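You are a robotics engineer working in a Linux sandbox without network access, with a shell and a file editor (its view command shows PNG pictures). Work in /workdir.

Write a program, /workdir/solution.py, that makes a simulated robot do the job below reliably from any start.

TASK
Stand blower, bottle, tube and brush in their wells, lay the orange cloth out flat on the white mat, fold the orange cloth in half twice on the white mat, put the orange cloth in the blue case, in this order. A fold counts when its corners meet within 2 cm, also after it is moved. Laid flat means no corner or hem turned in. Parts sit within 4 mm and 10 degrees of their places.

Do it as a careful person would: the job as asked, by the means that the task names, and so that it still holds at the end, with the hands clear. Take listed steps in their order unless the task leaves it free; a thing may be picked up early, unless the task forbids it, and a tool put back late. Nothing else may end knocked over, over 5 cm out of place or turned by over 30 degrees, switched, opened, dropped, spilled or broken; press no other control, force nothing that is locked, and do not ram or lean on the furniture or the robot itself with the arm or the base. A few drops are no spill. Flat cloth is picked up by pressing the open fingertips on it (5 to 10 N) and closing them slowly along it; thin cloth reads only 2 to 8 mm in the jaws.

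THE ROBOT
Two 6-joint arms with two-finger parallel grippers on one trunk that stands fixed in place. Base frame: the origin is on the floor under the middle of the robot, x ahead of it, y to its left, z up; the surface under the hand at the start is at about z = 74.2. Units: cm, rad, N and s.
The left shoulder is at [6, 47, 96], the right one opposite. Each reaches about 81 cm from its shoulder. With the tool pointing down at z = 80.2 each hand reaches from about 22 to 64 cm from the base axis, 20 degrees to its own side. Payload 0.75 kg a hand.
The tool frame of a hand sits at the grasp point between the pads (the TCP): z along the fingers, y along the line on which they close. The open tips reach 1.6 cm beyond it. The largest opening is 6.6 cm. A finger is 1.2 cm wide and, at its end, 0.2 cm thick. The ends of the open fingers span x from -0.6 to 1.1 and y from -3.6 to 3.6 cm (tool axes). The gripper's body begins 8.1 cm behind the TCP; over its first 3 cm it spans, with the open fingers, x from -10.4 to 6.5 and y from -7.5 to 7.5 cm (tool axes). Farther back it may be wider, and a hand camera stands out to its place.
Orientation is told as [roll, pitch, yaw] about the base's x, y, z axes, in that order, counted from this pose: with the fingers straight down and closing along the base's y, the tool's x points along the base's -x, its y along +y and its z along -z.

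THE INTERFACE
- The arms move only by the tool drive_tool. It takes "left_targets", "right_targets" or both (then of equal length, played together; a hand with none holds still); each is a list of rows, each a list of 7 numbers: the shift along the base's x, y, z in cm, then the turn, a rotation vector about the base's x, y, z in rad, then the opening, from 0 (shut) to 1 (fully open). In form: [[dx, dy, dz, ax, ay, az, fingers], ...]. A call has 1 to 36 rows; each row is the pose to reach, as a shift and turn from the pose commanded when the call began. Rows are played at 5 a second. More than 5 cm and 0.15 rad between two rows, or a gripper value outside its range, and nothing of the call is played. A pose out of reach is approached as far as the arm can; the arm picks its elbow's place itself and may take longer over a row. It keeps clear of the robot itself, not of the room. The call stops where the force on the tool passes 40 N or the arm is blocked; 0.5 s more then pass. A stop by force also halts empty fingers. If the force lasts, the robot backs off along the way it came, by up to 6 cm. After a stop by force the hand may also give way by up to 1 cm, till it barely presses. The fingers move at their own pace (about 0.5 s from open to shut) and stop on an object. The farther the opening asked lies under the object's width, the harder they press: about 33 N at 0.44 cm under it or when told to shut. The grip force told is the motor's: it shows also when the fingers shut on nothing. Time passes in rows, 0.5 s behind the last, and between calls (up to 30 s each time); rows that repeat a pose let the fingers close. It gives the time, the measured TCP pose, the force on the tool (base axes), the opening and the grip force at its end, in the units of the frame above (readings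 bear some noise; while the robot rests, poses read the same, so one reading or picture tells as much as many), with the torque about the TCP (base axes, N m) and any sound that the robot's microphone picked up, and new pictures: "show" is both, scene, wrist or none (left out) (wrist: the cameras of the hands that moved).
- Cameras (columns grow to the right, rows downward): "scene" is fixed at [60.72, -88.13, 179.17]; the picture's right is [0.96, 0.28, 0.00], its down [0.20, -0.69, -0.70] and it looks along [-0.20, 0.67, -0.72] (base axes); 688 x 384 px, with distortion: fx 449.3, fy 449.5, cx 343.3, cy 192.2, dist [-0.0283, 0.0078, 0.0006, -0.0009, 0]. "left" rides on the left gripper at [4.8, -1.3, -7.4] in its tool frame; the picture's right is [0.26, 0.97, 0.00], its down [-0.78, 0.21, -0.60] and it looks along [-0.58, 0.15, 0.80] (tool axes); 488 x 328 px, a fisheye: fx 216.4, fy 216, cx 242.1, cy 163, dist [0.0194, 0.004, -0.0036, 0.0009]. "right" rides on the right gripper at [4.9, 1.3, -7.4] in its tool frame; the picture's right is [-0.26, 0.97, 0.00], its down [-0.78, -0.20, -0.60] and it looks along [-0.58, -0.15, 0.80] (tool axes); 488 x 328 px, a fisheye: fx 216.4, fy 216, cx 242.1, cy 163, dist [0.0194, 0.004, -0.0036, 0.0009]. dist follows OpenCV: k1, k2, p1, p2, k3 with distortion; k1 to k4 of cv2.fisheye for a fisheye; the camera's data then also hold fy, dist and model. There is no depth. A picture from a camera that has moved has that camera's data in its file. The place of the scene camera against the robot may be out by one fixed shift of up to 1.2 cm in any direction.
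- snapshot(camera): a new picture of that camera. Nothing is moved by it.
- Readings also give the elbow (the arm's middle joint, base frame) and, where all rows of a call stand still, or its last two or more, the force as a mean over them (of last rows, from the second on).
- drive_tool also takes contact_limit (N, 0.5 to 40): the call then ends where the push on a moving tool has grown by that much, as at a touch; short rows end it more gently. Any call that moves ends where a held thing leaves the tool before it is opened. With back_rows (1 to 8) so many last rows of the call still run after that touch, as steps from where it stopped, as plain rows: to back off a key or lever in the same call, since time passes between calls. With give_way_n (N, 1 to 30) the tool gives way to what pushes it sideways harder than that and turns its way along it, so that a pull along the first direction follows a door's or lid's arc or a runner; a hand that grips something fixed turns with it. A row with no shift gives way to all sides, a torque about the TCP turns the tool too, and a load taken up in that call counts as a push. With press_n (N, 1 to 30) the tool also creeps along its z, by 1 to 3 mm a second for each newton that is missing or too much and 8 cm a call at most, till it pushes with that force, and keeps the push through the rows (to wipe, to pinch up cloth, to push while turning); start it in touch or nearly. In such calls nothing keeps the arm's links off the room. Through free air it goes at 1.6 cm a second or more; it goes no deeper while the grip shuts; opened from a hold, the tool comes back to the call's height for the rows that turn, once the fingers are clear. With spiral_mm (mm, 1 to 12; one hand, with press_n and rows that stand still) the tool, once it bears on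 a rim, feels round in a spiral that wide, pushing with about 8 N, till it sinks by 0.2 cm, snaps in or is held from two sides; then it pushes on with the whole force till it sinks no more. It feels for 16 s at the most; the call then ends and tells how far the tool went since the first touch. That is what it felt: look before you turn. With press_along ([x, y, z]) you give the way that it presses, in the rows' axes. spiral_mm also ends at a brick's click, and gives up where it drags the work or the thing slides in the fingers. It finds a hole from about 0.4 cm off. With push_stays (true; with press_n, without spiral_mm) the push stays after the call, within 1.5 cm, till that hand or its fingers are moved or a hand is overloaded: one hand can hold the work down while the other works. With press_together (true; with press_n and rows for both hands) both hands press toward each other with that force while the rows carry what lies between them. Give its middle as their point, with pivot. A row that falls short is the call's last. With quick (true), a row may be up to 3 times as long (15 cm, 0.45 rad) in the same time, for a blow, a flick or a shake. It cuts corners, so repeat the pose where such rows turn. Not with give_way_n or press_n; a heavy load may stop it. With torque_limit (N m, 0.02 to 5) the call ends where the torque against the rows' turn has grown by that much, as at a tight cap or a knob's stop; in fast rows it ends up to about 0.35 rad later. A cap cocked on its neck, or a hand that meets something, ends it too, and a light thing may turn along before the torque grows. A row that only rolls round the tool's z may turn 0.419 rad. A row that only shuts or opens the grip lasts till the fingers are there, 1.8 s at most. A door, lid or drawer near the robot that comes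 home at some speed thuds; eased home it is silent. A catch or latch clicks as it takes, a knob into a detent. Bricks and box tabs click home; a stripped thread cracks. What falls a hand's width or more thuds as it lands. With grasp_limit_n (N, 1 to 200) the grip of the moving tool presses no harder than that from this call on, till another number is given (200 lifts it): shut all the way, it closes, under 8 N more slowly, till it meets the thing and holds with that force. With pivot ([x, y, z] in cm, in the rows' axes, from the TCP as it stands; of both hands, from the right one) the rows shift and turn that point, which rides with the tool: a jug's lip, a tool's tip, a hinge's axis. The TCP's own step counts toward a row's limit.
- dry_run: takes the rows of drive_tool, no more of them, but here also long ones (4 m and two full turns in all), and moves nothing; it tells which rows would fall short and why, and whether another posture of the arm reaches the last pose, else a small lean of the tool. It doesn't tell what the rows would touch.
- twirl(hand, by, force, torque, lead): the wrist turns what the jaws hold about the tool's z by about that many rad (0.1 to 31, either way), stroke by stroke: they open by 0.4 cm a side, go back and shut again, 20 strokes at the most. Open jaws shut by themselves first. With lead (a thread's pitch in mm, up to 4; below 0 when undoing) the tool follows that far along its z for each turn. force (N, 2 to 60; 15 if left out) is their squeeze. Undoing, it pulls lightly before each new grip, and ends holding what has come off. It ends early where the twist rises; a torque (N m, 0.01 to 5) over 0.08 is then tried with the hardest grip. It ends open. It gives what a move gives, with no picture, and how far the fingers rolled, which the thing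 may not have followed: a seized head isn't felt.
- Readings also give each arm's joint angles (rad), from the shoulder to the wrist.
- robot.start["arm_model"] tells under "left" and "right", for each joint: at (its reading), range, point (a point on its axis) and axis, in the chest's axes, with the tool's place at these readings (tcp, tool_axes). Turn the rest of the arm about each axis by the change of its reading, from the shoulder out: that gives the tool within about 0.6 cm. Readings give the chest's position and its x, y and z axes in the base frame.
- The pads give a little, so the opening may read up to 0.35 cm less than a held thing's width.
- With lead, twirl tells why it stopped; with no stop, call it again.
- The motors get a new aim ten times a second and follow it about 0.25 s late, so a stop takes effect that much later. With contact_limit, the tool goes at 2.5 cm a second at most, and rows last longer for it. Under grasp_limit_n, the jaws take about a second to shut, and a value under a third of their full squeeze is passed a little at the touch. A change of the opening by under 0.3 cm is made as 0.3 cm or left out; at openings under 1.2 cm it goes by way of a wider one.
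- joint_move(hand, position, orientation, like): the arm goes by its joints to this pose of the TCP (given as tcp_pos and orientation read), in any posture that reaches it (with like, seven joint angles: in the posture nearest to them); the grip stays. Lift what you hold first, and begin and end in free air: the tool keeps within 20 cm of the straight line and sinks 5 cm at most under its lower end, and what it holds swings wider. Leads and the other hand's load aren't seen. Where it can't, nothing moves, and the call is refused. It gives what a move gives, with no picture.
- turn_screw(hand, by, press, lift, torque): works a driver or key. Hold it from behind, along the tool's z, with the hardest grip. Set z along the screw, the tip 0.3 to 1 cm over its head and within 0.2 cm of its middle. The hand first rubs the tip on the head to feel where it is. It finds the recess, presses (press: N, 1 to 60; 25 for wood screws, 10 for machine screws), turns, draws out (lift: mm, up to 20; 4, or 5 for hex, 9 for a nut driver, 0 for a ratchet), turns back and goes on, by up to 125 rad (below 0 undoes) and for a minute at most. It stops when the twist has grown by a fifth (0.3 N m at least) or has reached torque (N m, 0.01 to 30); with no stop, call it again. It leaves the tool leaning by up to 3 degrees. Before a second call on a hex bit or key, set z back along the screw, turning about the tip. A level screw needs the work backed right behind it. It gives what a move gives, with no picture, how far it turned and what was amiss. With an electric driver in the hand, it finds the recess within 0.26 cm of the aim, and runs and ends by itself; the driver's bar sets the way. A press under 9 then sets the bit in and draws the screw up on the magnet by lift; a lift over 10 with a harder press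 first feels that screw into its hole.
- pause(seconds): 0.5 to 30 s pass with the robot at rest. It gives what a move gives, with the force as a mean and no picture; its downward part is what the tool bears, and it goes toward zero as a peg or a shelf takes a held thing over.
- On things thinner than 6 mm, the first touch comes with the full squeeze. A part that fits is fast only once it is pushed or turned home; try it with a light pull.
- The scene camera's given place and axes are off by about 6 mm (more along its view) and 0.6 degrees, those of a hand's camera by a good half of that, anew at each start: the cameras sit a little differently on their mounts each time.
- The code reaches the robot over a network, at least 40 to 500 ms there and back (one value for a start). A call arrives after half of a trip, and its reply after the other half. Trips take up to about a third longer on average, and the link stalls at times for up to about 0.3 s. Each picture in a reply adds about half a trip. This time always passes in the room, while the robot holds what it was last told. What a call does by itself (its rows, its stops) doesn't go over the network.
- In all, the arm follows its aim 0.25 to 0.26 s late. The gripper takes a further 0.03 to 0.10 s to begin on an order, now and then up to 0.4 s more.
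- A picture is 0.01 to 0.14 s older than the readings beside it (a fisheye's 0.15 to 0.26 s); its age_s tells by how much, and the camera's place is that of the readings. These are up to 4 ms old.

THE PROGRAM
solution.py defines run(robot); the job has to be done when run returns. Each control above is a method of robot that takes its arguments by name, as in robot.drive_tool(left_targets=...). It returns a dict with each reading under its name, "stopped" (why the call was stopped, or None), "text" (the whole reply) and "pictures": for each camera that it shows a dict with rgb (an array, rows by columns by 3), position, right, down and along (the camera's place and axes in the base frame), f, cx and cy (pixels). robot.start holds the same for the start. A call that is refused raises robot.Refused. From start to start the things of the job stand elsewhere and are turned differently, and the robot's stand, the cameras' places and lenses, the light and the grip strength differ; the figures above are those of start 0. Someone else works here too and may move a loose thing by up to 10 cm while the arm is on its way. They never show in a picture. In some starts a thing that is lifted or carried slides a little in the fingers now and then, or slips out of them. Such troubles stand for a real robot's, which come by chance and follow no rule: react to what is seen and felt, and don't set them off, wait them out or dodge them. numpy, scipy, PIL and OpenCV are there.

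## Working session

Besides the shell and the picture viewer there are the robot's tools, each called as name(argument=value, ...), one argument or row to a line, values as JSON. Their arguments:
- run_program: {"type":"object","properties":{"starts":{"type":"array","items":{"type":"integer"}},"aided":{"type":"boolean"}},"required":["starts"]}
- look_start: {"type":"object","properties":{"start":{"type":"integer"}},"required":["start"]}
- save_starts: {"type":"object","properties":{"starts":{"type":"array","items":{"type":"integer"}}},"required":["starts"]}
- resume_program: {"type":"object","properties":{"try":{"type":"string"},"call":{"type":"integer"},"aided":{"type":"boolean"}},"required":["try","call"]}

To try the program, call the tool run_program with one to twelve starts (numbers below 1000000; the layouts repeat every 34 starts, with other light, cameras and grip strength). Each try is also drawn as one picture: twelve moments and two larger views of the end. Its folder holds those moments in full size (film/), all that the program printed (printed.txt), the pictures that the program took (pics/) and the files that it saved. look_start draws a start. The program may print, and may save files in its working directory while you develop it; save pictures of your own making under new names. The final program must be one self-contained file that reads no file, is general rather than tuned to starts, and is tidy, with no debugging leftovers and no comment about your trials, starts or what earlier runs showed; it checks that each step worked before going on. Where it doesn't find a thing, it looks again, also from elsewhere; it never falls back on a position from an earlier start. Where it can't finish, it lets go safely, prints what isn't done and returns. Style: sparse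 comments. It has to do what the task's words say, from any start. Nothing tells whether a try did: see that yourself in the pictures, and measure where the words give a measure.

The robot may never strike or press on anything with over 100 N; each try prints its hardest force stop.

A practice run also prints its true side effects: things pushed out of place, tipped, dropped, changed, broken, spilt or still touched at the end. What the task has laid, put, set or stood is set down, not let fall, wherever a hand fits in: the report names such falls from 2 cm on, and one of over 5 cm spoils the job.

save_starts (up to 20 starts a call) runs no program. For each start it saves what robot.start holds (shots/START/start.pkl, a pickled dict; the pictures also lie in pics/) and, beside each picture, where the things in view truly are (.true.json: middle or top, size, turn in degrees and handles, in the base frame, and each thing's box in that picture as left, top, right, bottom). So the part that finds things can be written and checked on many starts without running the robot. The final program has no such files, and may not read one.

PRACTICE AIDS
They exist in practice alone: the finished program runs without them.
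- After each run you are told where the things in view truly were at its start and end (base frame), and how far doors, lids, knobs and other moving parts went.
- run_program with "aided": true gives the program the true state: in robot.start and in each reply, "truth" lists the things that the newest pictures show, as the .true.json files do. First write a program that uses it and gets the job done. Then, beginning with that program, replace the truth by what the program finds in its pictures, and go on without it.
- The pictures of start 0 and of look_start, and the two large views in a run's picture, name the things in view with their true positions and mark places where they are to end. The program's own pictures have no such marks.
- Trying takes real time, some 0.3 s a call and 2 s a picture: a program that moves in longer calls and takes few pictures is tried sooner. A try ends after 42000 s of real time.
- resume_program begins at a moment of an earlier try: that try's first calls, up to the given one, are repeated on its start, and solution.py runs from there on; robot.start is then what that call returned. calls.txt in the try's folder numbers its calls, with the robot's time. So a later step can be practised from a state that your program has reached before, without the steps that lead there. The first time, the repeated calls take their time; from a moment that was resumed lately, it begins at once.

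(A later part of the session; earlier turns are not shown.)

```bash
cd /workdir && sed -n 198,203p dev.py && cat > z6.py <<'E'
from lib import *
import sys,glob,re
Q=[];Hf=[]
for d in sorted(sum([glob.glob(f'runs/{a}*') for a in sys.argv[1:]],[])):
    L=open(d+'/log.txt').read().split('\n'); prev=''
    for i,l in enumerate(L):
        if l.startswith('STEP'): prev=l.split()[1]
        m=re.match(r'SEEN (\d+) \S+ area (\d+)',l)
        if not m: continue
        sh=next((x for x in L[i:i+4] if x.startswith('   shape')),None)
        if not sh: continue
        folds=int(sh.split()[1])
        if folds==0 or prev not in('slide',): continue
        n=load(d+'/note%02d'%int(m[1])); own=n['own']
        if own is None: continue
        own=np.array(own); o=Outline(n['views'],n['centre']); c=o.corners(); s=norm(np.roll(c,-1,0)-c)
        if folds==2:
            D=own[:,None]-own
            Q.append((np.ptp(own[:,0]),d[5:]+':'+m[1],'dx %.1f dy %.1f all %.1f'%(np.ptp(own[:,0]),np.ptp(own[:,1]),norm(D).max()),np.round(o.sides(),1),np.round(s,1),'diag %.1f'%norm(c[2]-c[0]),int(o.area),np.round(o.dents()[0],1)))
        else:
            k=np.argsort(own[:,0]); a,b=own[k[:2]],own[k[2:]]
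            Hf.append((np.ptp(a[:,1]),d[5:]+':'+m[1],'near %.1f %.1f far %.1f %.1f'%(*np.ptp(a[:,:2],axis=0),*np.ptp(b[:,:2],axis=0)),np.round(o.sides(),1),np.round(s,1),int(o.area),np.round(o.dents()[0],1)))
for T in (Q,Hf):
    for r in sorted(T,key=lambda r:r[0]): print(*r[1:])
    print()
E
python3 z6.py 267 284 | sed 's/_start/_/'
```

```text
def note(c,o):
    t=truth(c,'cloth'); own=np.array(t['own_corners'])+getattr(c,'off',0) if t else None
    NOTES.append(dict(views=o.views,centre=o.centre,own=own,t=c.reading['t'],open=t and t['lies_open'],top=t and t['top_z'],mat=c.mat))
    dump(NOTES[-1],'note%02d'%(len(NOTES)-1))
    log('SEEN',len(NOTES)-1,c.reading['t'],'area',round(o.area),o.whole,t and (t['lies_open'],t['top_z']),
        ' '.join(f"{i}:{v.score:.2f}"+('*%d'%norm(own-v.point).argmin() if t and norm(own-v.point).min()<1.2 else '') for i,v in enumerate(o.vertices)))
284_205:12 dx 0.1 dy 0.6 all 0.9 [14.8 14.7 14.7 14.6] [14.8 14.6 14.7 14.6] diag 20.8 215 [0.4 0.2 0.5 0.5]
267_134:22 dx 0.2 dy 0.6 all 0.7 [15.  14.5 15.2 14.6] [15.  14.6 15.1 14.6] diag 20.9 218 [0.4 0.7 0.4 0.7]
267_136:12 dx 0.3 dy 0.8 all 0.9 [14.7 14.6 15.1 14.7] [14.8 14.5 15.  14.6] diag 20.8 217 [0.2 0.4 0.4 0.5]
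284_204:28 dx 0.7 dy 1.3 all 1.4 [14.9 15.8 15.  14.3] [14.8 15.6 14.9 14.5] diag 21.1 220 [0.4 1.1 0.5 0.4]
267_138:17 dx 0.8 dy 0.5 all 1.7 [14.9 14.6 15.3 14.5] [14.9 14.6 15.2 14.5] diag 20.9 216 [0.5 0.6 0.8 0.5]
267_132:11 dx 0.8 dy 0.5 all 1.0 [15.  14.6 15.1 14.7] [14.8 14.4 15.1 14.6] diag 21.0 216 [0.6 1.  0.5 0.4]
284_202:52 dx 0.9 dy 0.8 all 1.2 [14.8 14.9 15.  14.2] [14.8 14.8 14.9 14.3] diag 20.8 215 [0.4 0.4 0.4 0.7]
284_208:53 dx 0.9 dy 0.5 all 1.6 [15.2 14.6 13.7 14.7] [14.8 14.6 13.8 14.6] diag 20.6 210 [0.7 0.2 0.2 0.5]
267_128:29 dx 1.0 dy 0.9 all 1.9 [15.3 14.5 14.4 14.6] [14.9 14.5 14.4 14.6] diag 20.6 213 [0.5 0.3 0.3 0.8]
284_200:35 dx 1.1 dy 0.5 all 1.5 [14.9 14.4 15.1 14.6] [14.8 14.5 15.1 14.6] diag 20.9 217 [0.6 0.3 0.2 0.3]
284_207:12 dx 1.1 dy 0.6 all 1.8 [14.7 14.4 15.4 14.7] [14.9 14.4 15.3 14.7] diag 21.0 217 [0.4 0.7 0.4 0.7]
284_211:11 dx 1.1 dy 1.7 all 2.0 [14.5 14.7 14.9 14.4] [14.6 14.5 15.1 14.4] diag 20.9 212 [0.5 0.2 0.7 0.5]
284_202:12 dx 1.3 dy 2.1 all 2.6 [15.  14.7 14.9 14.5] [15.  14.6 14.9 14.4] diag 20.7 216 [0.6 0.6 0.4 0.7]
267_137:14 dx 1.3 dy 2.7 all 2.8 [14.7 15.3 15.  14.3] [14.7 15.2 15.  14.5] diag 20.9 216 [0.4 0.9 0.6 0.4]
267_128:13 dx 1.4 dy 1.4 all 3.2 [14.9 14.7 15.1 14.8] [14.9 14.8 15.  14.7] diag 20.9 218 [0.4 1.4 0.5 0.6]
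267_135:12 dx 1.4 dy 0.4 all 1.9 [14.8 14.6 14.8 14.6] [14.8 14.7 15.  14.6] diag 20.8 215 [0.4 0.2 0.3 0.3]
267_154:38 dx 1.5 dy 1.0 all 1.8 [14.7 14.3 15.5 14.7] [14.7 14.1 15.2 14.4] diag 21.1 213 [0.6 0.3 1.2 0.6]
284_200:18 dx 1.5 dy 0.6 all 2.1 [14.6 14.1 15.8 14.7] [14.9 14.2 15.6 14.5] diag 21.0 216 [0.6 0.5 1.  0.6]
284_201:11 dx 1.6 dy 0.9 all 1.7 [14.6 14.2 15.6 14.4] [14.8 14.1 15.4 14.1] diag 20.7 212 [0.3 1.  0.6 1. ]
267_139:33 dx 1.6 dy 1.1 all 2.5 [14.9 14.1 15.5 14.8] [15.  14.  15.5 14.5] diag 21.0 216 [0.6 0.5 1.2 0.8]
284_209:20 dx 1.6 dy 0.5 all 1.7 [15.1 14.5 15.2 14.6] [15.  14.4 15.1 14.5] diag 21.1 216 [0.7 0.7 0.9 0.4]
284_203:19 dx 1.9 dy 2.7 all 3.0 [14.5 15.1 15.  14.3] [14.7 15.1 15.  14.4] diag 20.8 215 [0.4 0.6 0.3 0.6]
284_206:53 dx 2.0 dy 2.6 all 3.3 [14.5 15.4 15.8 14.5] [14.3 15.2 15.5 14.6] diag 21.1 223 [0.2 1.2 0.7 0.5]
284_208:32 dx 2.2 dy 0.6 all 2.3 [14.8 14.3 16.1 14.7] [15.1 14.1 15.7 14.5] diag 20.9 220 [0.2 1.  0.7 0.8]
267_147:21 dx 2.4 dy 3.5 all 4.3 [14.8 14.7 14.9 14.6] [14.8 14.9 15.  14.6] diag 21.0 217 [0.2 0.8 0.5 0.3]
267_133:29 dx 2.8 dy 1.8 all 3.1 [15.  14.3 15.2 14.6] [15.1 14.3 15.1 14.4] diag 21.0 216 [0.6 1.  0.6 0.5]
284_210:18 dx 5.7 dy 14.2 all 14.9 [14.  16.1 14.7 14.4] [14.2 15.9 14.8 14.5] diag 20.7 216 [0.2 0.9 0.2 0.5]

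284_200:33 near 0.0 0.0 far 0.1 0.5 [29.9 14.2 29.3 14.6] [29.9 14.1 29.5 14.2] 424 [0.2 0.3 0.3 0.5]
284_209:18 near 0.0 0.0 far 0.3 0.5 [29.9 14.1 29.4 14.2] [29.9 14.  29.5 14.1] 419 [0.5 0.4 0.3 0.3]
267_133:27 near 0.5 0.1 far 1.9 1.7 [30.1 14.  29.5 14.5] [30.  13.9 29.7 14.2] 423 [0.6 0.2 0.3 0.4]
284_206:18 near 0.5 0.1 far 0.9 0.7 [29.5 14.4 30.  14.3] [29.5 14.2 29.8 13.9] 424 [0.3 0.4 0.6 0.8]
284_202:10 near 0.9 0.1 far 1.7 1.7 [29.7 14.3 29.7 14. ] [29.8 14.  29.7 13.9] 418 [0.1 0.1 0.6 0.4]
284_208:30 near 0.6 0.1 far 0.1 0.5 [29.6 14.  29.9 14.4] [29.7 13.8 29.8 14. ] 420 [ 0.6 -0.   0.5  0.3]
267_128:27 near 1.2 0.2 far 0.4 0.5 [30.  13.8 29.6 14.5] [30.1 13.9 29.7 14.2] 419 [0.4 0.1 0.4 0.6]
267_133:12 near 0.3 0.2 far 0.3 0.3 [29.5 14.2 29.8 14.5] [29.6 14.1 29.7 14.4] 424 [0.2 0.3 0.2 0.5]
267_135:10 near 1.3 0.2 far 0.2 0.2 [29.7 14.4 29.6 14.3] [29.8 14.3 29.6 14.1] 423 [0.4 0.3 0.3 0.6]
284_201:9 near 0.2 0.2 far 0.3 0.4 [29.7 13.6 29.6 14.3] [29.7 13.3 29.6 14. ] 411 [0.2 0.3 0.4 0.8]
267_138:15 near 1.1 0.2 far 0.2 0.2 [29.7 13.9 29.5 14.7] [29.9 13.9 29.7 14.3] 423 [0.2 0.1 0.5 0.8]
284_205:10 near 0.9 0.2 far 0.1 0.2 [29.7 14.5 29.6 14.2] [29.9 14.8 29.7 14.3] 427 [0.3 0.1 0.6 0.3]
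284_206:10 near 0.1 0.2 far 0.2 0.3 [29.5 14.3 29.7 14.4] [29.6 14.3 29.5 14.1] 422 [0.2 0.3 0.7 0.7]
284_211:9 near 0.8 0.2 far 0.1 0.4 [30.  14.3 29.4 14.1] [30.  14.1 29.4 14. ] 421 [0.3 0.4 0.3 0.6]
267_136:10 near 0.6 0.3 far 0.2 0.1 [29.8 14.7 29.9 14.2] [29.9 14.3 29.9 13.9] 428 [0.5 0.3 0.8 0.4]
284_200:16 near 0.3 0.3 far 0.2 0.2 [30.  14.2 29.4 14.4] [29.9 13.9 29.6 14.4] 423 [0.4 0.4 0.4 0.4]
284_204:10 near 0.4 0.3 far 0.1 0.4 [29.9 14.2 29.5 14.6] [29.8 14.1 29.7 14.5] 426 [0.5 0.3 0.3 0.2]
267_134:20 near 0.3 0.4 far 0.2 0.4 [29.8 14.1 29.6 14.2] [29.8 13.9 29.6 14.1] 418 [0.2 0.1 0.5 0.7]
267_132:9 near 0.3 0.5 far 0.4 0.6 [29.8 14.1 29.5 14.2] [29.9 14.  29.7 14.4] 421 [0.1 0.3 0.2 0.3]
267_139:31 near 0.3 0.5 far 1.0 0.5 [30.  14.  30.  14.2] [30.  13.6 30.  14. ] 420 [0.3 0.2 0.9 0.4]
267_147:19 near 1.1 0.5 far 0.6 3.6 [29.5 14.6 29.7 14.1] [29.7 14.7 29.6 14. ] 423 [0.4 0.6 0.7 0.5]
284_202:50 near 0.7 0.5 far 0.7 0.3 [29.5 13.7 29.9 13.9] [29.7 13.7 29.9 13.9] 409 [0.1 0.  0.4 0.7]
284_203:17 near 1.1 0.5 far 2.2 1.8 [29.8 13.8 30.  14.2] [29.9 13.7 30.1 13.7] 416 [0.6 0.  0.4 0.4]
284_206:36 near 1.0 0.5 far 0.3 0.1 [29.6 14.5 29.5 14.2] [29.5 14.4 29.3 14.4] 422 [0.4 0.3 0.6 0.4]
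284_207:10 near 0.2 0.5 far 0.2 0.3 [29.8 14.2 29.4 14.3] [30.1 13.7 29.8 14.2] 421 [0.3 0.1 0.4 0.5]
284_204:26 near 1.2 0.6 far 0.4 0.2 [29.8 14.5 30.1 13.9] [29.7 14.5 30.  13.9] 423 [0.5 0.2 0.3 0.7]
267_137:12 near 0.9 0.6 far 1.8 1.6 [29.7 14.6 29.6 14.2] [29.8 14.8 29.7 14.1] 425 [0.4 0.4 0.2 0.6]
284_206:51 near 0.7 0.6 far 1.7 1.6 [29.8 14.3 29.4 13.9] [29.7 14.2 29.5 13.9] 415 [0.1 0.3 0.6 0.7]
267_128:11 near 0.2 0.7 far 0.1 0.6 [30.1 14.2 29.4 14.6] [30.1 13.9 29.4 14.4] 427 [0.4 0.3 0.3 0.6]
267_147:41 near 1.7 0.8 far 2.1 2.1 [30.  14.2 29.7 13.7] [30.  14.7 29.7 13.6] 416 [ 0.3 -0.1  0.1  0.9]
284_208:51 near 0.9 0.8 far 0.5 0.1 [29.6 13.9 30.  13.8] [29.7 13.8 30.  13.5] 410 [0.5 0.  0.4 0.7]
267_154:36 near 0.3 0.9 far 0.7 0.9 [29.5 14.2 29.8 13.9] [29.8 14.3 29.7 14. ] 417 [0.3 0.2 0.9 0.3]
284_208:11 near 0.6 1.7 far 0.5 0.3 [29.  14.1 30.1 13. ] [29.2 13.8 29.8 11.9] 395 [1.  0.2 0.4 0.9]
284_208:18 near 0.6 2.3 far 0.7 0.5 [29.3 13.5 30.3 14.2] [29.3 13.5 29.5 13.2] 408 [ 1.4 -0.1  0.4  1.1]
284_210:16 near 1.4 3.0 far 0.7 0.7 [29.2 13.9 30.2 14.9] [29.4 13.7 29.7 15. ] 426 [0.2 0.5 0.3 0.9]
```

```bash
cd /workdir && cat > z7.py <<'E'
import sys,glob,re
import numpy as np
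def P(l): return np.array([[float(x) for x in m.split()] for m in re.findall(r'\d:\(([^)]*)\)',l)])
def H(l): return [np.array([float(x) for x in m.split()]) for m in re.findall(r'[RL] \(([^)]*)\)',l)]
F=lambda v:'('+' '.join('%4.1f'%x for x in v)+')'
rows=[]
for d in sorted(sum([glob.glob(f'runs/{a}*') for a in sys.argv[1:]],[])):
    L=open(d+'/log.txt').read().split('\n')
    for i,l in enumerate(L):
        if l.startswith('  FOLDED'):
            g=lambda t:[x for x in L[:i] if x.startswith('  '+t)][-1]
            sh,top,dn,fo=g('shut '),g('top_'),g('down_'),l
            p=P(sh); k=np.argsort(p[:,0]); n=sorted(k[:2],key=lambda j:P(g('pinched  '))[j,2]); f=k[2:]
            seen=[float(x) for x in re.search(r'\[([^\]]*)\]',g('seen'))[1].split()]
            ref=P(dn)[f,0].max()
            dx=P(fo)[n,0].mean()-P(fo)[f,0].max()
            rows.append((dx,d[5:8]+d[14:],'dx',F(P(fo)[n,0]-P(fo)[f,0].max()),'shut',*[F(p[j]-H(sh)[1]) for j in n],'down',*[F(P(dn)[j]-H(dn)[1]) for j in n],'hand %.1f seen %.1f botmove %.1f'%(H(dn)[1][0]-ref,seen[0]-ref,P(fo)[f,0].max()-ref)))
for r in sorted(rows): print('%4.1f'%r[0],*r[1:])
E
python3 z7.py 267 284
```

```text
-3.1 284210 dx (-6.4  0.2) shut (-3.0 -1.4  1.5) (-0.9  1.6  1.5) down (-3.4 -10.7 -1.3) ( 0.3  2.0  1.1) hand -2.9 seen 0.1 botmove 0.0
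-2.1 267147 dx (-2.1 -2.1) shut (-1.6  1.7  1.6) (-0.7  2.7  1.5) down (-0.3  2.0  1.8) ( 0.2  2.9  0.7) hand -4.2 seen -0.6 botmove 0.0
-1.3 267135 dx (-1.2 -1.4) shut (-1.4  1.9  1.6) (-0.3  1.3  1.1) down (-0.1  2.1  1.7) ( 0.2  1.7  0.5) hand -3.4 seen 0.1 botmove 0.0
-1.2 267147 dx (-0.8 -1.5) shut (-1.1  2.5  1.5) ( 0.1  2.9  1.6) down ( 0.0  2.6  1.5) ( 1.1  2.4  0.1) hand -2.6 seen 0.8 botmove 0.6
-0.9 267128 dx (-0.7 -1.0) shut (-1.3  1.9  1.5) (-0.6  2.0  1.6) down (-0.1  2.1  1.6) ( 0.3  2.4  1.0) hand -3.2 seen 0.1 botmove 0.0
-0.8 284202 dx (-0.7 -0.9) shut (-1.5  2.1  1.5) (-0.9  2.2  1.8) down (-0.2  2.4  1.6) ( 0.2  2.8  1.0) hand -3.4 seen -0.2 botmove 0.0
-0.7 267128 dx (-1.4  0.0) shut (-1.2  2.1  1.6) (-0.9  2.6  2.3) down (-0.2  2.4  1.6) ( 0.3  3.0  1.6) hand -3.0 seen 0.2 botmove 0.0
-0.7 284208 dx (-0.9 -0.5) shut (-1.4  1.9  1.5) (-1.3  1.4  1.6) down (-0.2  2.1  1.5) ( 0.0  1.7  1.5) hand -3.5 seen -0.1 botmove 0.2
-0.7 267154 dx (-1.4  0.1) shut (-1.2  2.3  1.4) (-2.1  2.0  2.6) down (-0.2  2.5  1.3) ( 0.2  2.5  2.6) hand -3.6 seen -0.1 botmove 0.0
-0.6 284204 dx (-0.6 -0.7) shut (-1.2  2.0  1.4) (-0.4  2.7  1.2) down (-0.3  2.3  1.4) ( 0.3  2.8  0.5) hand -2.9 seen 0.4 botmove 0.0
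-0.4 284203 dx (-0.3 -0.5) shut (-1.5  2.0  1.7) (-0.6  2.5  1.8) down (-0.1  2.2  1.8) ( 0.4  2.9  0.8) hand -3.0 seen 0.1 botmove 0.0
-0.3 267137 dx ( 0.0 -0.7) shut (-1.6  2.0  1.7) (-1.3  2.3  1.8) down (-0.2  2.1  1.9) ( 0.1  2.8  1.3) hand -3.1 seen 0.1 botmove -0.1
-0.3 267138 dx (-0.6  0.0) shut (-1.4  2.2  1.8) (-1.8  1.4  2.0) down (-0.2  2.7  2.0) (-0.2  2.2  2.4) hand -3.5 seen 0.0 botmove 0.1
-0.2 267136 dx (-0.4 -0.1) shut (-1.3  2.2  1.6) (-1.5  1.3  1.6) down (-0.1  2.3  1.5) ( 0.0  1.6  1.6) hand -3.0 seen 0.7 botmove 0.1
-0.2 284202 dx (-0.1 -0.2) shut (-1.3  1.8  1.7) (-0.9  1.7  1.9) down (-0.2  2.0  1.4) ( 0.1  2.3  1.3) hand -2.9 seen -0.1 botmove 0.0
-0.2 284205 dx (-0.1 -0.2) shut (-1.6  1.6  1.8) (-1.3  1.3  1.7) down (-0.1  1.9  1.9) ( 0.1  1.8  1.6) hand -2.9 seen 0.0 botmove 0.0
-0.1 267134 dx (-0.2  0.0) shut (-1.2  2.1  1.6) (-1.0  1.9  1.9) down (-0.2  2.3  1.4) ( 0.3  2.4  1.5) hand -3.1 seen 0.3 botmove 0.1
 0.0 267132 dx (-0.4  0.4) shut (-1.2  1.6  1.6) (-1.2  2.0  2.1) down (-0.1  2.0  1.6) ( 0.2  2.6  1.7) hand -3.1 seen 0.3 botmove 0.0
 0.0 284200 dx (-0.7  0.7) shut (-1.4  1.6  1.6) (-1.3  1.9  2.0) down (-0.2  1.9  1.7) ( 0.0  2.4  1.5) hand -3.0 seen -0.1 botmove 0.0
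 0.1 284206 dx (-0.6  0.8) shut (-1.2  2.0  1.8) (-1.7  2.1  2.4) down (-0.1  2.4  2.1) ( 0.4  2.8  2.6) hand -3.3 seen -0.5 botmove 0.0
 0.2 267139 dx (-0.3  0.6) shut (-1.2  1.7  1.6) (-1.3  2.0  2.3) down (-0.2  2.1  1.5) ( 0.1  2.6  1.8) hand -3.2 seen 0.1 botmove 0.0
 0.2 284200 dx (-0.3  0.7) shut (-1.4  2.3  1.6) (-1.5  2.1  2.4) down (-0.4  2.7  1.5) ( 0.1  2.6  2.1) hand -2.6 seen 0.2 botmove 0.1
 0.4 284206 dx ( 0.2  0.7) shut (-1.7  2.2  2.4) (-1.4  1.5  2.5) down ( 0.3  2.4  2.8) ( 0.5  2.2  2.5) hand -3.5 seen -0.2 botmove 0.0
 0.5 284211 dx (-0.1  1.0) shut (-1.5  1.9  1.8) (-1.7  0.5  1.8) down (-0.2  2.3  2.0) ( 0.0  1.1  2.4) hand -2.9 seen 0.1 botmove 0.0
 0.6 267133 dx ( 0.0  1.2) shut (-1.1  2.2  1.5) (-1.5  2.0  2.1) down (-0.2  2.5  1.6) ( 0.0  2.4  2.2) hand -3.1 seen 0.6 botmove 0.0
 0.6 284207 dx ( 0.2  1.0) shut (-1.3  1.9  1.7) (-1.8  1.3  2.0) down (-0.1  2.2  1.8) ( 0.0  1.8  2.0) hand -2.8 seen 0.2 botmove -0.1
 0.7 284206 dx ( 0.7  0.7) shut (-1.9  1.9  2.6) (-1.3  0.6  2.2) down ( 0.3  2.0  3.0) ( 0.4  1.3  2.6) hand -3.4 seen -0.4 botmove 0.0
 0.9 284204 dx ( 0.2  1.7) shut (-2.3  2.2  2.3) (-2.2  0.4  1.9) down (-0.4  2.6  2.5) ( 0.0  1.3  2.6) hand -2.6 seen -0.3 botmove 0.0
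 1.0 284209 dx ( 0.5  1.4) shut (-1.0  1.8  1.8) (-1.3  1.5  2.3) down ( 0.0  2.3  1.6) ( 0.3  2.1  2.1) hand -2.7 seen 0.3 botmove 0.2
 1.1 267133 dx ( 0.7  1.5) shut (-2.2  2.1  2.3) (-2.5  0.8  2.5) down (-0.2  2.6  2.7) ( 0.2  1.9  3.1) hand -3.3 seen -0.2 botmove 0.0
 1.2 284201 dx ( 0.9  1.5) shut (-1.6  2.2  1.6) (-1.3  2.5  2.0) down (-0.1  2.2  1.6) ( 0.2  2.8  1.5) hand -2.8 seen 0.1 botmove 0.0
 1.5 284208 dx ( 1.0  2.0) shut (-1.8  1.8  2.2) (-2.0  1.6  2.5) down (-0.1  1.8  2.2) ( 0.2  1.7  2.8) hand -2.8 seen 0.1 botmove 0.0
 2.1 284206 dx ( 1.4  2.8) shut (-1.6  2.1  2.2) (-2.4  1.8  2.7) down ( 0.0  2.7  2.5) ( 0.2  2.4  3.3) hand -3.3 seen -0.5 botmove 0.0
```

```bash
cd /workdir && for s in 210 202; do awk '/^SEEN 3[01] /{p=1} /^SEEN 44 /{p=0} /^SEEN 53 /{p=1} p' runs/284_start$s/log.txt | grep "^SEEN\|STEP\|RISE\|^lay\|ironed\|crimp\|shape" | sed 's/ max .*//; s/True.*//; s/CALL.*//' | awk '{ if ($1=="SEEN"||$1=="shape") printf "%s ", $0; else print }' | grep -v "STEP smooth" | cut -c1-170; echo; done; grep -h "^STOP" runs/284*/log.txt | cut -c1-200
```

```text
SEEN 31 1767.2 area 825     shape 0 [28.81 28.28 29.08 28.9 ] [0.46 0.04 1.58 0.04] 0.26  RISE [ 12.45 -14.47] 0.17 true [ 0.45 -0.13  0.1 ]
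RISE [11.58 13.6 ] 0.11 true [-1.78 -1.5   0.1 ]
RISE [-16.38 -16.12] 0.0 true [ 0.18 -0.28  0.1 ]
RISE [-17.52  12.99] 0.0 true [0.22 0.11 0.2 ]
STEP uncurl
  ironed   0:(-17.3 13.1 0.2) 1:(10.0 12.0 0.1) 2:(12.9 -14.6 0.1) 3:(-16.2 -16.4 0.1)
SEEN 32 1802.1 area 822     shape 0 [28.84 27.85 29.07 29.08] [0.47 0.09 1.24 0.19] 0.21  RISE [ 12.42 -14.52] 0.12 true [ 0.48 -0.08  0.1 ]
RISE [11.49 13.35] 0.0 true [-1.49 -1.35  0.1 ]
RISE [-16.39 -16.11] 0.18 true [ 0.19 -0.29  0.1 ]
RISE [-17.45  12.97] 0.0 true [0.15 0.13 0.2 ]
STEP uncurl
  ironed   0:(-17.3 13.1 0.2) 1:(9.9 12.1 0.1) 2:(12.9 -14.6 0.1) 3:(-16.2 -16.4 0.1)
SEEN 33 1837.1 area 821     shape 0 [28.8  27.99 28.97 28.98] [0.43 0.07 1.24 0.12] 0.16  STEP spread_once
lay 0 1 6.38 
SEEN 38 1977.8 area 829     shape 0 [28.38 28.31 29.62 28.94] [0.05 1.22 0.17 0.48] 0.17  STEP square_up
SEEN 39 1997.6 area 838     shape 0 [28.62 29.23 29.63 28.45] [-0.15  1.65  0.4   0.32] 0.26  RISE [ 11.73 -14.46] 0.36 true [-1.53  1.56  0.1 ]
RISE [12.27 14.64] 0.05 true [0.03 0.16 0.3 ]
RISE [-16.64 -14.8 ] 0.0 true [-0.06 -0.2   0.1 ]
RISE [-17.29  14.  ] 0.0 true [0.59 0.1  0.4 ]
STEP uncurl
  ironed   0:(12.3 14.8 0.3) 1:(10.3 -12.7 0.1) 2:(-16.7 -15.0 0.1) 3:(-16.7 14.1 0.4)
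SEEN 40 2032.4 area 833     shape 0 [28.55 28.8  29.66 28.63] [-0.03  1.51  0.45  0.27] 0.36  RISE [ 12.02 -14.11] 0.16 true [-1.72  1.41  0.1 ]
RISE [12.3 14.6] 0.07 true [0.  0.2 0.3]
RISE [-16.63 -14.79] 0.0 true [-0.07 -0.21  0.1 ]
RISE [-17.26  14.03] 0.0 true [0.56 0.07 0.4 ]
STEP uncurl
  ironed   0:(12.3 14.8 0.3) 1:(10.1 -12.7 0.1) 2:(-16.7 -15.0 0.1) 3:(-16.7 14.1 0.4)
SEEN 41 2069.0 area 831     shape 0 [28.26 28.87 29.75 28.63] [-0.07  1.51  0.52  0.27] 0.34  STEP turn_over
lay 2 3 6.38 
SEEN 42 2119.8 area 661     shape 0 [22.39 29.9  23.53 28.62] [0.96 1.97 0.64 1.52] 0.57  STEP spread_once
lay 3 2 0.21 False [0, 1] 0.38 1.0 0
SEEN 43 2184.8 area 673     shape 0 [21.44 28.92 26.65 28.63] [0.78 1.95 1.48 1.85] 1.14  STEP spread_once
SEEN 53 2588.7 area 838     shape 0 [29.04 28.97 29.28 28.78] [0.46 1.39 0.5  0.4 ] 0.28  RISE [ 12.57 -14.2 ] 0.92 true [-1.07  1.6   1.6 ]
RISE [12.87 14.68] 0.27 true [ 0.13 -0.28  0.9 ]
RISE [-16.51 -14.23] 0.24 true [ 0.31 -0.27  0.1 ]
RISE [-16.25  14.84] 0.0 true [0.45 0.16 0.1 ]
STEP uncurl
  ironed   0:(-16.2 -14.5 0.1) 1:(11.2 -12.9 1.7) 2:(13.0 14.4 0.9) 3:(-15.8 15.0 0.1)
  crimped  0:(-15.6 -14.8 0.1) 1:(9.2 -12.0 1.3) 2:(13.6 13.9 0.9) 3:(-15.5 14.7 0.1)
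SEEN 54 2645.3 area 820     shape 0 [28.43 27.98 29.73 29.26] [0.45 2.37 0.58 0.43] 1.46  RISE [ 10.77 -13.64] 0.54 true [-1.57  1.64  1.3 ]
RISE [13.38 14.07] 0.4 true [ 0.22 -0.17  0.9 ]
RISE [-15.77 -14.68] 0.05 true [ 0.17 -0.12  0.1 ]
RISE [-16.    14.48] 0.0 true [0.5  0.22 0.1 ]
STEP turn_over
lay 2 3 5.33 
SEEN 55 2706.4 area 671     shape 0 [21.69 29.95 24.53 28.77] [0.38 0.74 1.55 0.33] 0.64  STEP spread_once
lay 3 4 0.35 False [3, 0] -1.38 -1.0 0

SEEN 32 1847.1 area 817     shape 0 [28.87 28.08 28.76 29.07] [0.33 2.23 0.13 0.55] 0.5  RISE [  9.87 -13.76] 0.0 true [-2.67  2.06  0.2 ]
RISE [11.5  13.57] 0.3 true [0.2  0.23 0.3 ]
RISE [-18.8  -14.95] 0.28 true [ 0.2  -0.25  0.1 ]
RISE [-17.47  13.78] 0.0 true [-0.23 -0.48  0.1 ]
STEP uncurl
  ironed   0:(11.7 13.8 0.3) 1:(7.6 -12.2 0.6) 2:(-18.6 -15.3 0.1) 3:(-17.6 13.3 0.1)
SEEN 33 1883.1 area 821     shape 0 [28.87 28.5  28.69 28.91] [0.31 2.12 0.08 0.51] 0.26  RISE [  9.95 -14.29] 0.0 true [-2.35  2.09  0.6 ]
RISE [11.47 13.54] 0.36 true [0.23 0.26 0.3 ]
RISE [-18.67 -14.83] 0.47 true [ 0.07 -0.47  0.1 ]
RISE [-17.5   13.78] 0.09 true [-0.1  -0.48  0.1 ]
STEP uncurl
  ironed   0:(11.7 13.8 0.3) 1:(7.7 -12.2 0.3) 2:(-18.5 -15.4 0.1) 3:(-17.6 13.3 0.1)
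SEEN 34 1918.6 area 821     shape 0 [28.74 28.66 28.75 28.9 ] [0.32 1.99 0.24 0.46] 0.28  STEP turn_over
lay 3 0 5.62 
SEEN 35 1971.9 area 643     shape 0 [22.5  29.11 23.19 28.15] [1.7  1.11 0.67 0.84] 0.4  STEP spread_once
lay 3 4 0.29 False [0, 3] -1.74 -1.0 1
SEEN 36 2035.5 area 635     shape 0 [26.43 23.15 28.78 23.11] [0.03 1.07 0.97 2.9 ] 1.93  STEP spread_once
lay 4 3 0.29 False [0, 0] -0.2 1.0 0
SEEN 37 2093.2 area 708     shape 0 [28.21 24.05 28.57 26.32] [0.14 1.15 0.42 2.82] 1.05  STEP spread_once
lay 1 0 0.42 False [2, 3] -1.77 1.0 1
SEEN 38 2144.5 area 739     shape 0 [27.5  28.71 24.81 28.55] [1.1  1.05 0.26 0.81] 0.48  STEP spread_once
lay 3 0 3.59 
SEEN 53 2721.4 area 224     shape 2 [14.49 15.28 15.26 14.68] [0.24 0.09 0.76 0.3 ] 0.15  

STOP 268 stopped in row 3 (right hand): it sank and bears again, or is held from two sides; the commanded pose is now the measured one
STOP 145 stopped in row 3 (right hand): it sank and bears again, or is held from two sides; the commanded pose is now the measured one
STOP 403 stopped in row 3 (right hand): it sank and bears again, or is held from two sides; the commanded pose is now the measured one
STOP 700 stopped in row 3 (right hand): the held thing left the tool; the commanded pose is now the measured one
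STOP 252 stopped in row 3 (right hand): it sank and bears again, or is held from two sides; the commanded pose is now the measured one
STOP 252 stopped in row 3 (right hand): it sank and bears again, or is held from two sides; the commanded pose is now the measured one
STOP 204 stopped in row 3 (right hand): it sank and bears again, or is held from two sides; the commanded pose is now the measured one
STOP 259 stopped in row 3 (right hand): it sank and bears again, or is held from two sides; the commanded pose is now the measured one
STOP 415 stopped in row 5 (right hand): the held thing left the tool; the commanded pose is now the measured one
STOP 985 stopped in row 3 (left hand): the held thing left the tool; the commanded pose is now the measured one
STOP 736 stopped in row 3 (left hand): the held thing left the tool; the commanded pose is now the measured one
STOP 737 stopped in row 5 (left hand): the held thing left the tool; the commanded pose is now the measured one
STOP 253 stopped in row 3 (right hand): it sank and bears again, or is held from two sides; the commanded pose is now the measured one
STOP 348 stopped in row 3 (right hand): it sank and bears again, or is held from two sides; the commanded pose is now the measured one
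```

```bash
cd /workdir && cat > t50.py <<'E'
from lib import *
import sys
ims=[]
for f in sys.argv[1:]:
    r,k=f.split(':'); n=load('runs/%s/note%02d'%(r.replace('_','_start'),int(k))); o=Outline(n['views'],n['centre'])
    v=n['views'][-1]; h=21 if o.area>300 else 12; g=Grid(o.centre,h,h/190); im=np.nan_to_num(g.draw(v,v.rgb.astype(np.float32),MAT_Z+.1)).clip(0,255)
    im=(im+2*(cv2.GaussianBlur(im,(0,0),1.5)-cv2.GaussianBlur(im,(0,0),14))).clip(0,255).astype(np.uint8)
    for q in n['own'] if n['own'] is not None else []: cv2.circle(im,tuple(int(x) for x in g.cell(q)[::-1]),3,(0,0,255),-1)
    im=cv2.resize(im[::-1,::-1].copy(),(380,380)); cv2.putText(im,f,(4,16),0,.55,(0,0,0),2); ims.append(im)
sheet(ims,'v/a.png',4,1)
E
python3 t50.py 284_210:33 284_210:41 284_210:42 284_210:54 284_210:55 284_202:34 284_202:35 284_206:37 284_206:19 284_211:11 284_203:19 284_208:32
```

```text
(no output)
```

View /workdir/v/a.png

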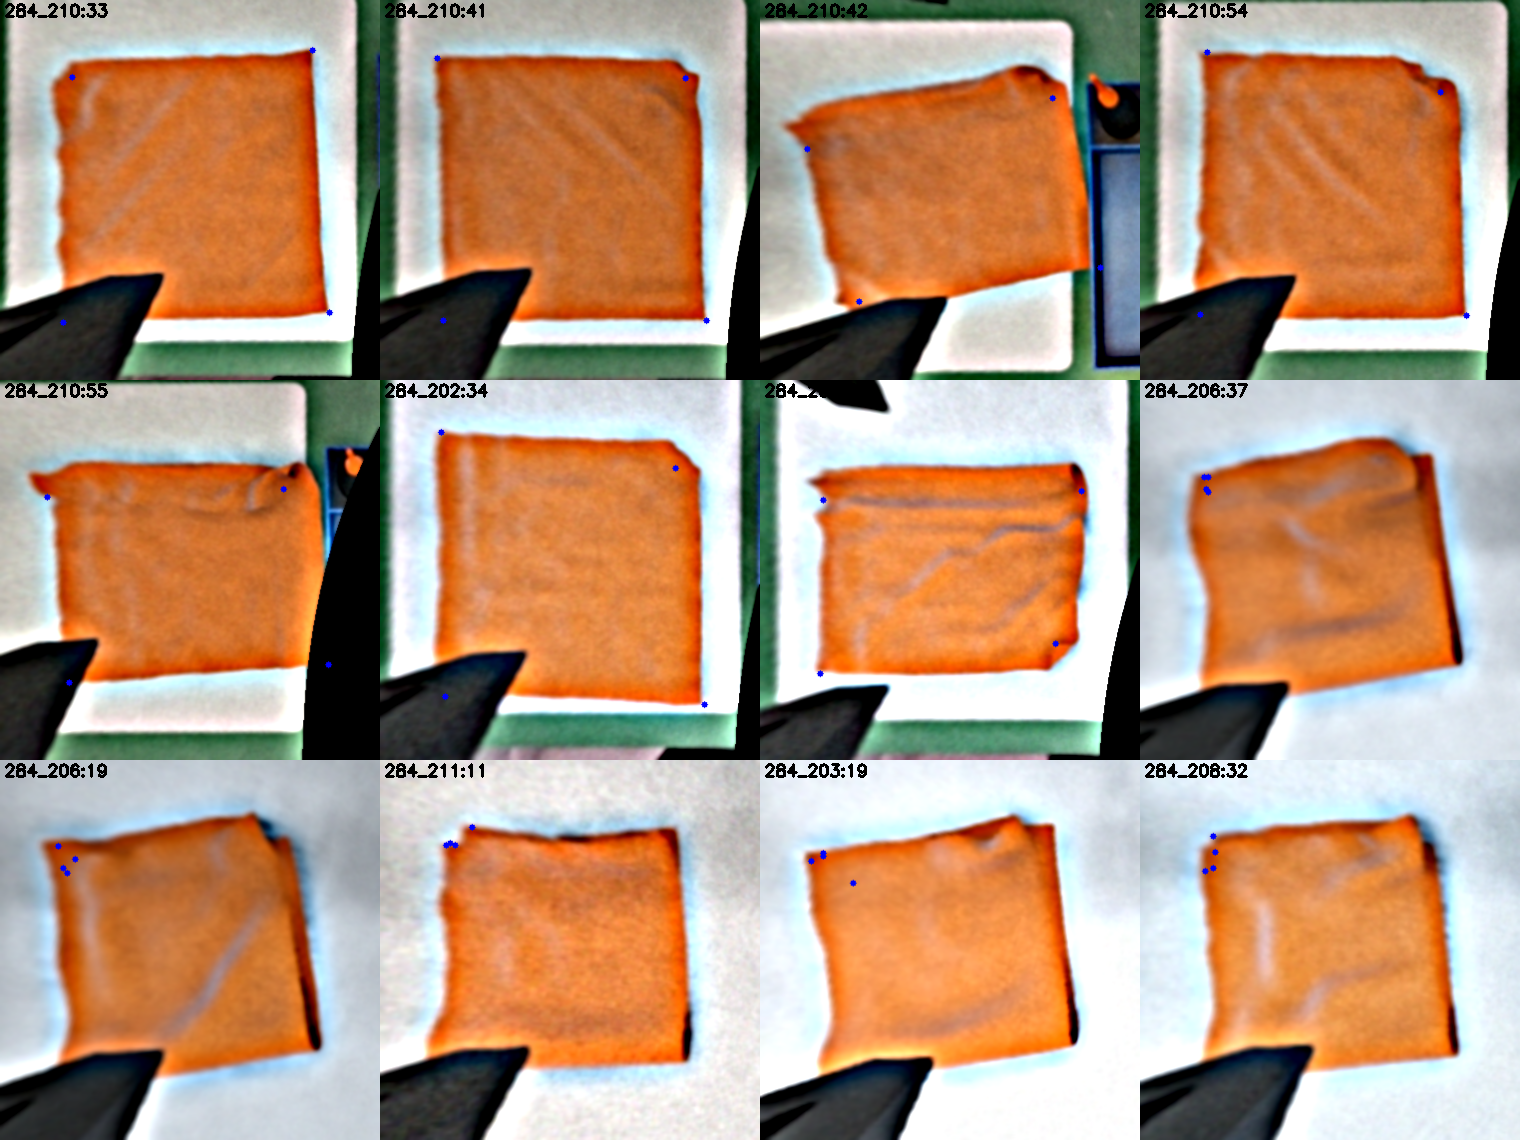

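```bash
cd /workdir && python3 t50.py 284_200:36 284_201:11 284_202:52 284_204:28 284_205:12 284_207:13 284_208:53 284_209:21 284_200:37 284_201:12 284_202:53 284_204:29 284_205:13 284_207:14 284_208:54 284_209:22
```

```text
(no output)
```

View /workdir/v/a.png

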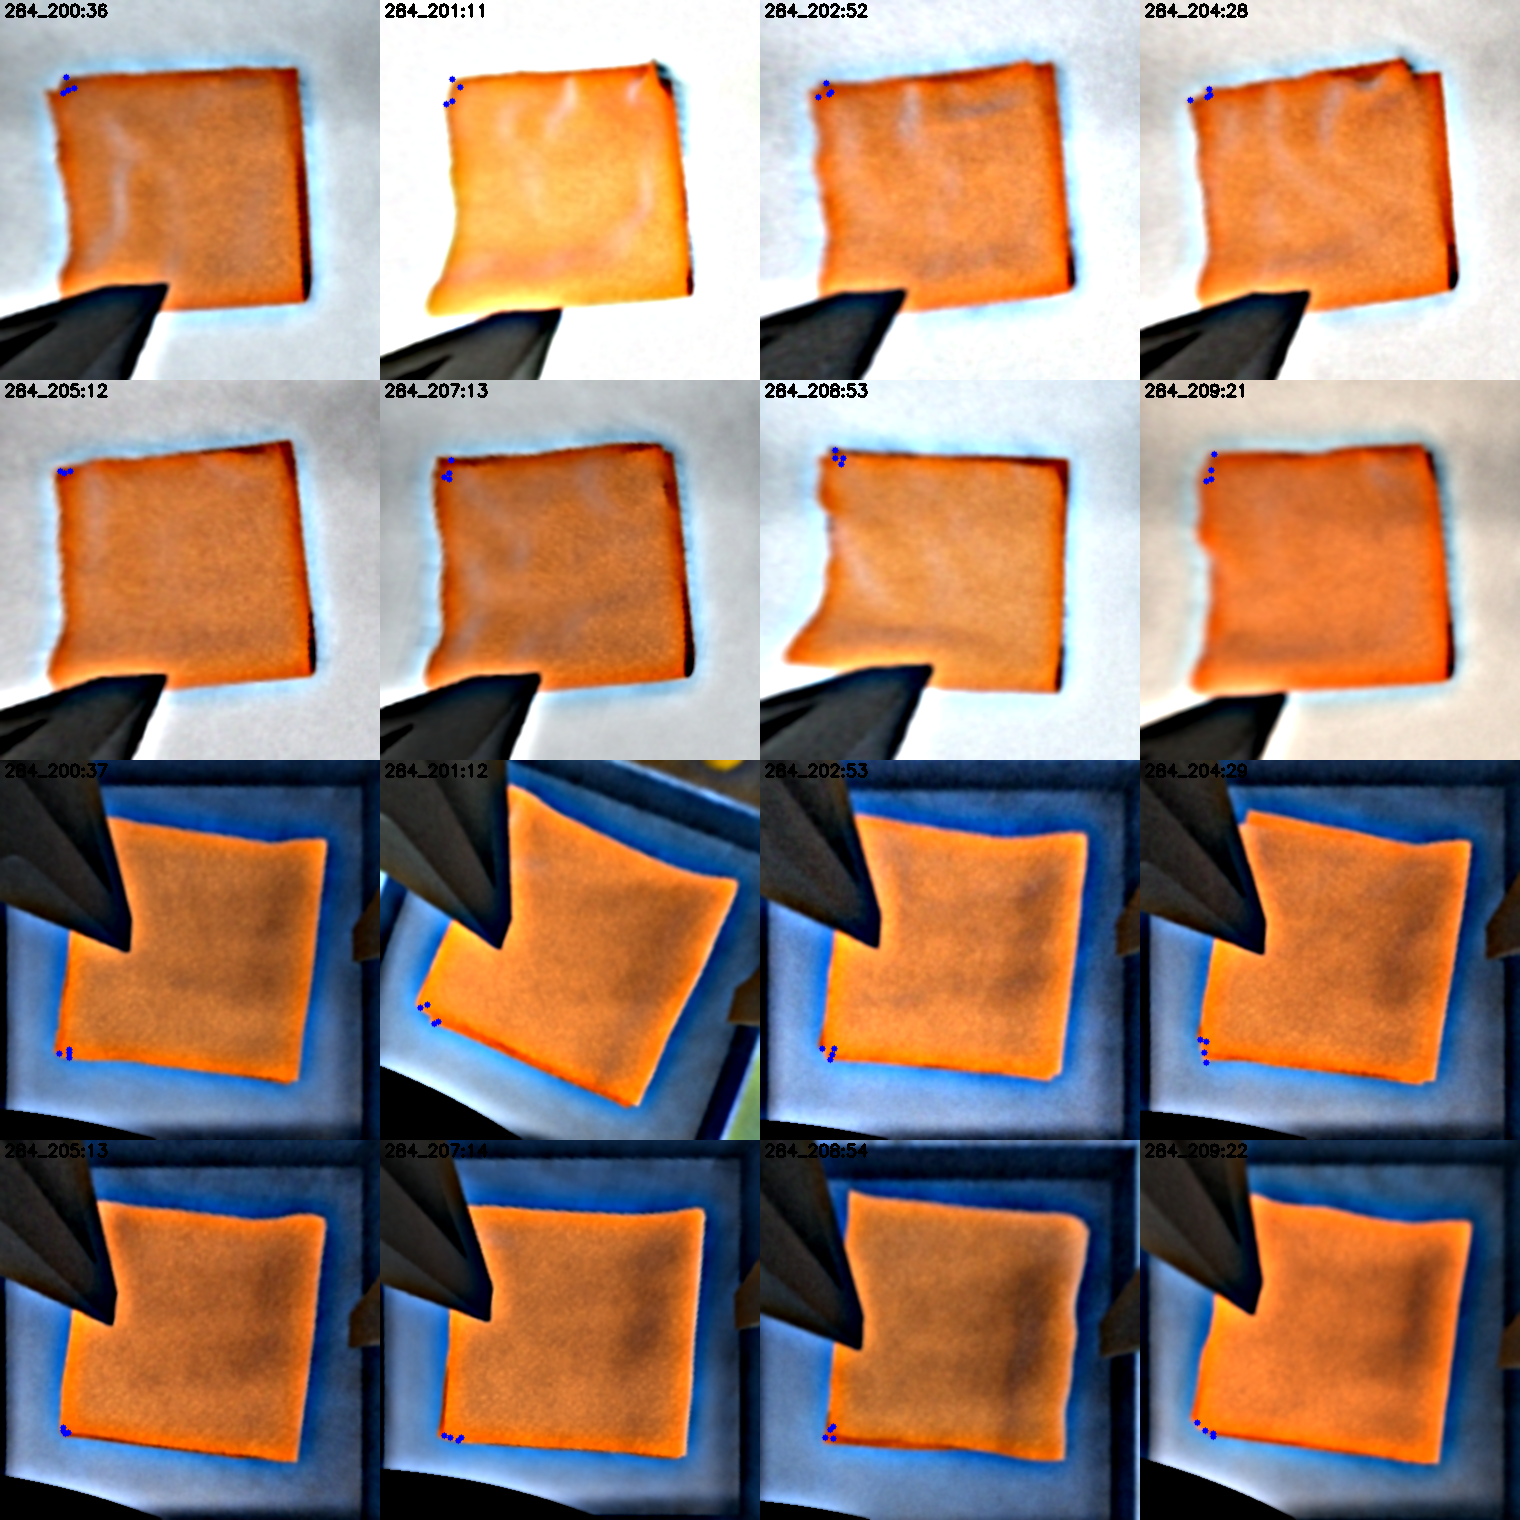

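```bash
cd /workdir && cat > t48.py <<'E'
import sys,glob
from lib import *
ims=[]
for f in sorted(sum([glob.glob(f'runs/{a}*/rises.pkl') for a in sys.argv[1:]],[])):
  mat=load(f.replace('rises.pkl','note00'))['mat']
  for r in load(f):
    v,p=r['view'],r['corner']
    if v.p[2]>84: continue
    d=norm(p-v.p); u=v.project(p).ravel(); h=9*216/d; S=150/h
    T=lambda w:(int(S*(u[0]+h-w[0])),int(S*(u[1]+h*.82-w[1])))
    im=cv2.warpAffine(v.rgb,np.array([[-S,0,S*(u[0]+h)],[0,-S,S*(u[1]+h*.82)]]),(300,220),flags=cv2.INTER_CUBIC)
    if len(r['own']):
      for w in v.project(p+r['own']): cv2.circle(im,T(w),2,(0,0,255),-1)
    cv2.circle(im,T(u),2,(0,255,0),-1)
    for t in np.arange(-19.5,19.6,3):
      for q in (mat.point(19.5,t),mat.point(t,19.5)): cv2.circle(im,T(v.project(q).ravel()),1,(255,0,0),-1)
    cv2.putText(im,f[5:8]+'_'+f.split('start')[1].split('/')[0],(4,16),0,.55,(0,0,0),2); ims.append(im)
sheet(ims,'v/a.png',5,1)
E
python3 t48.py 284
```

```text
(no output)
```

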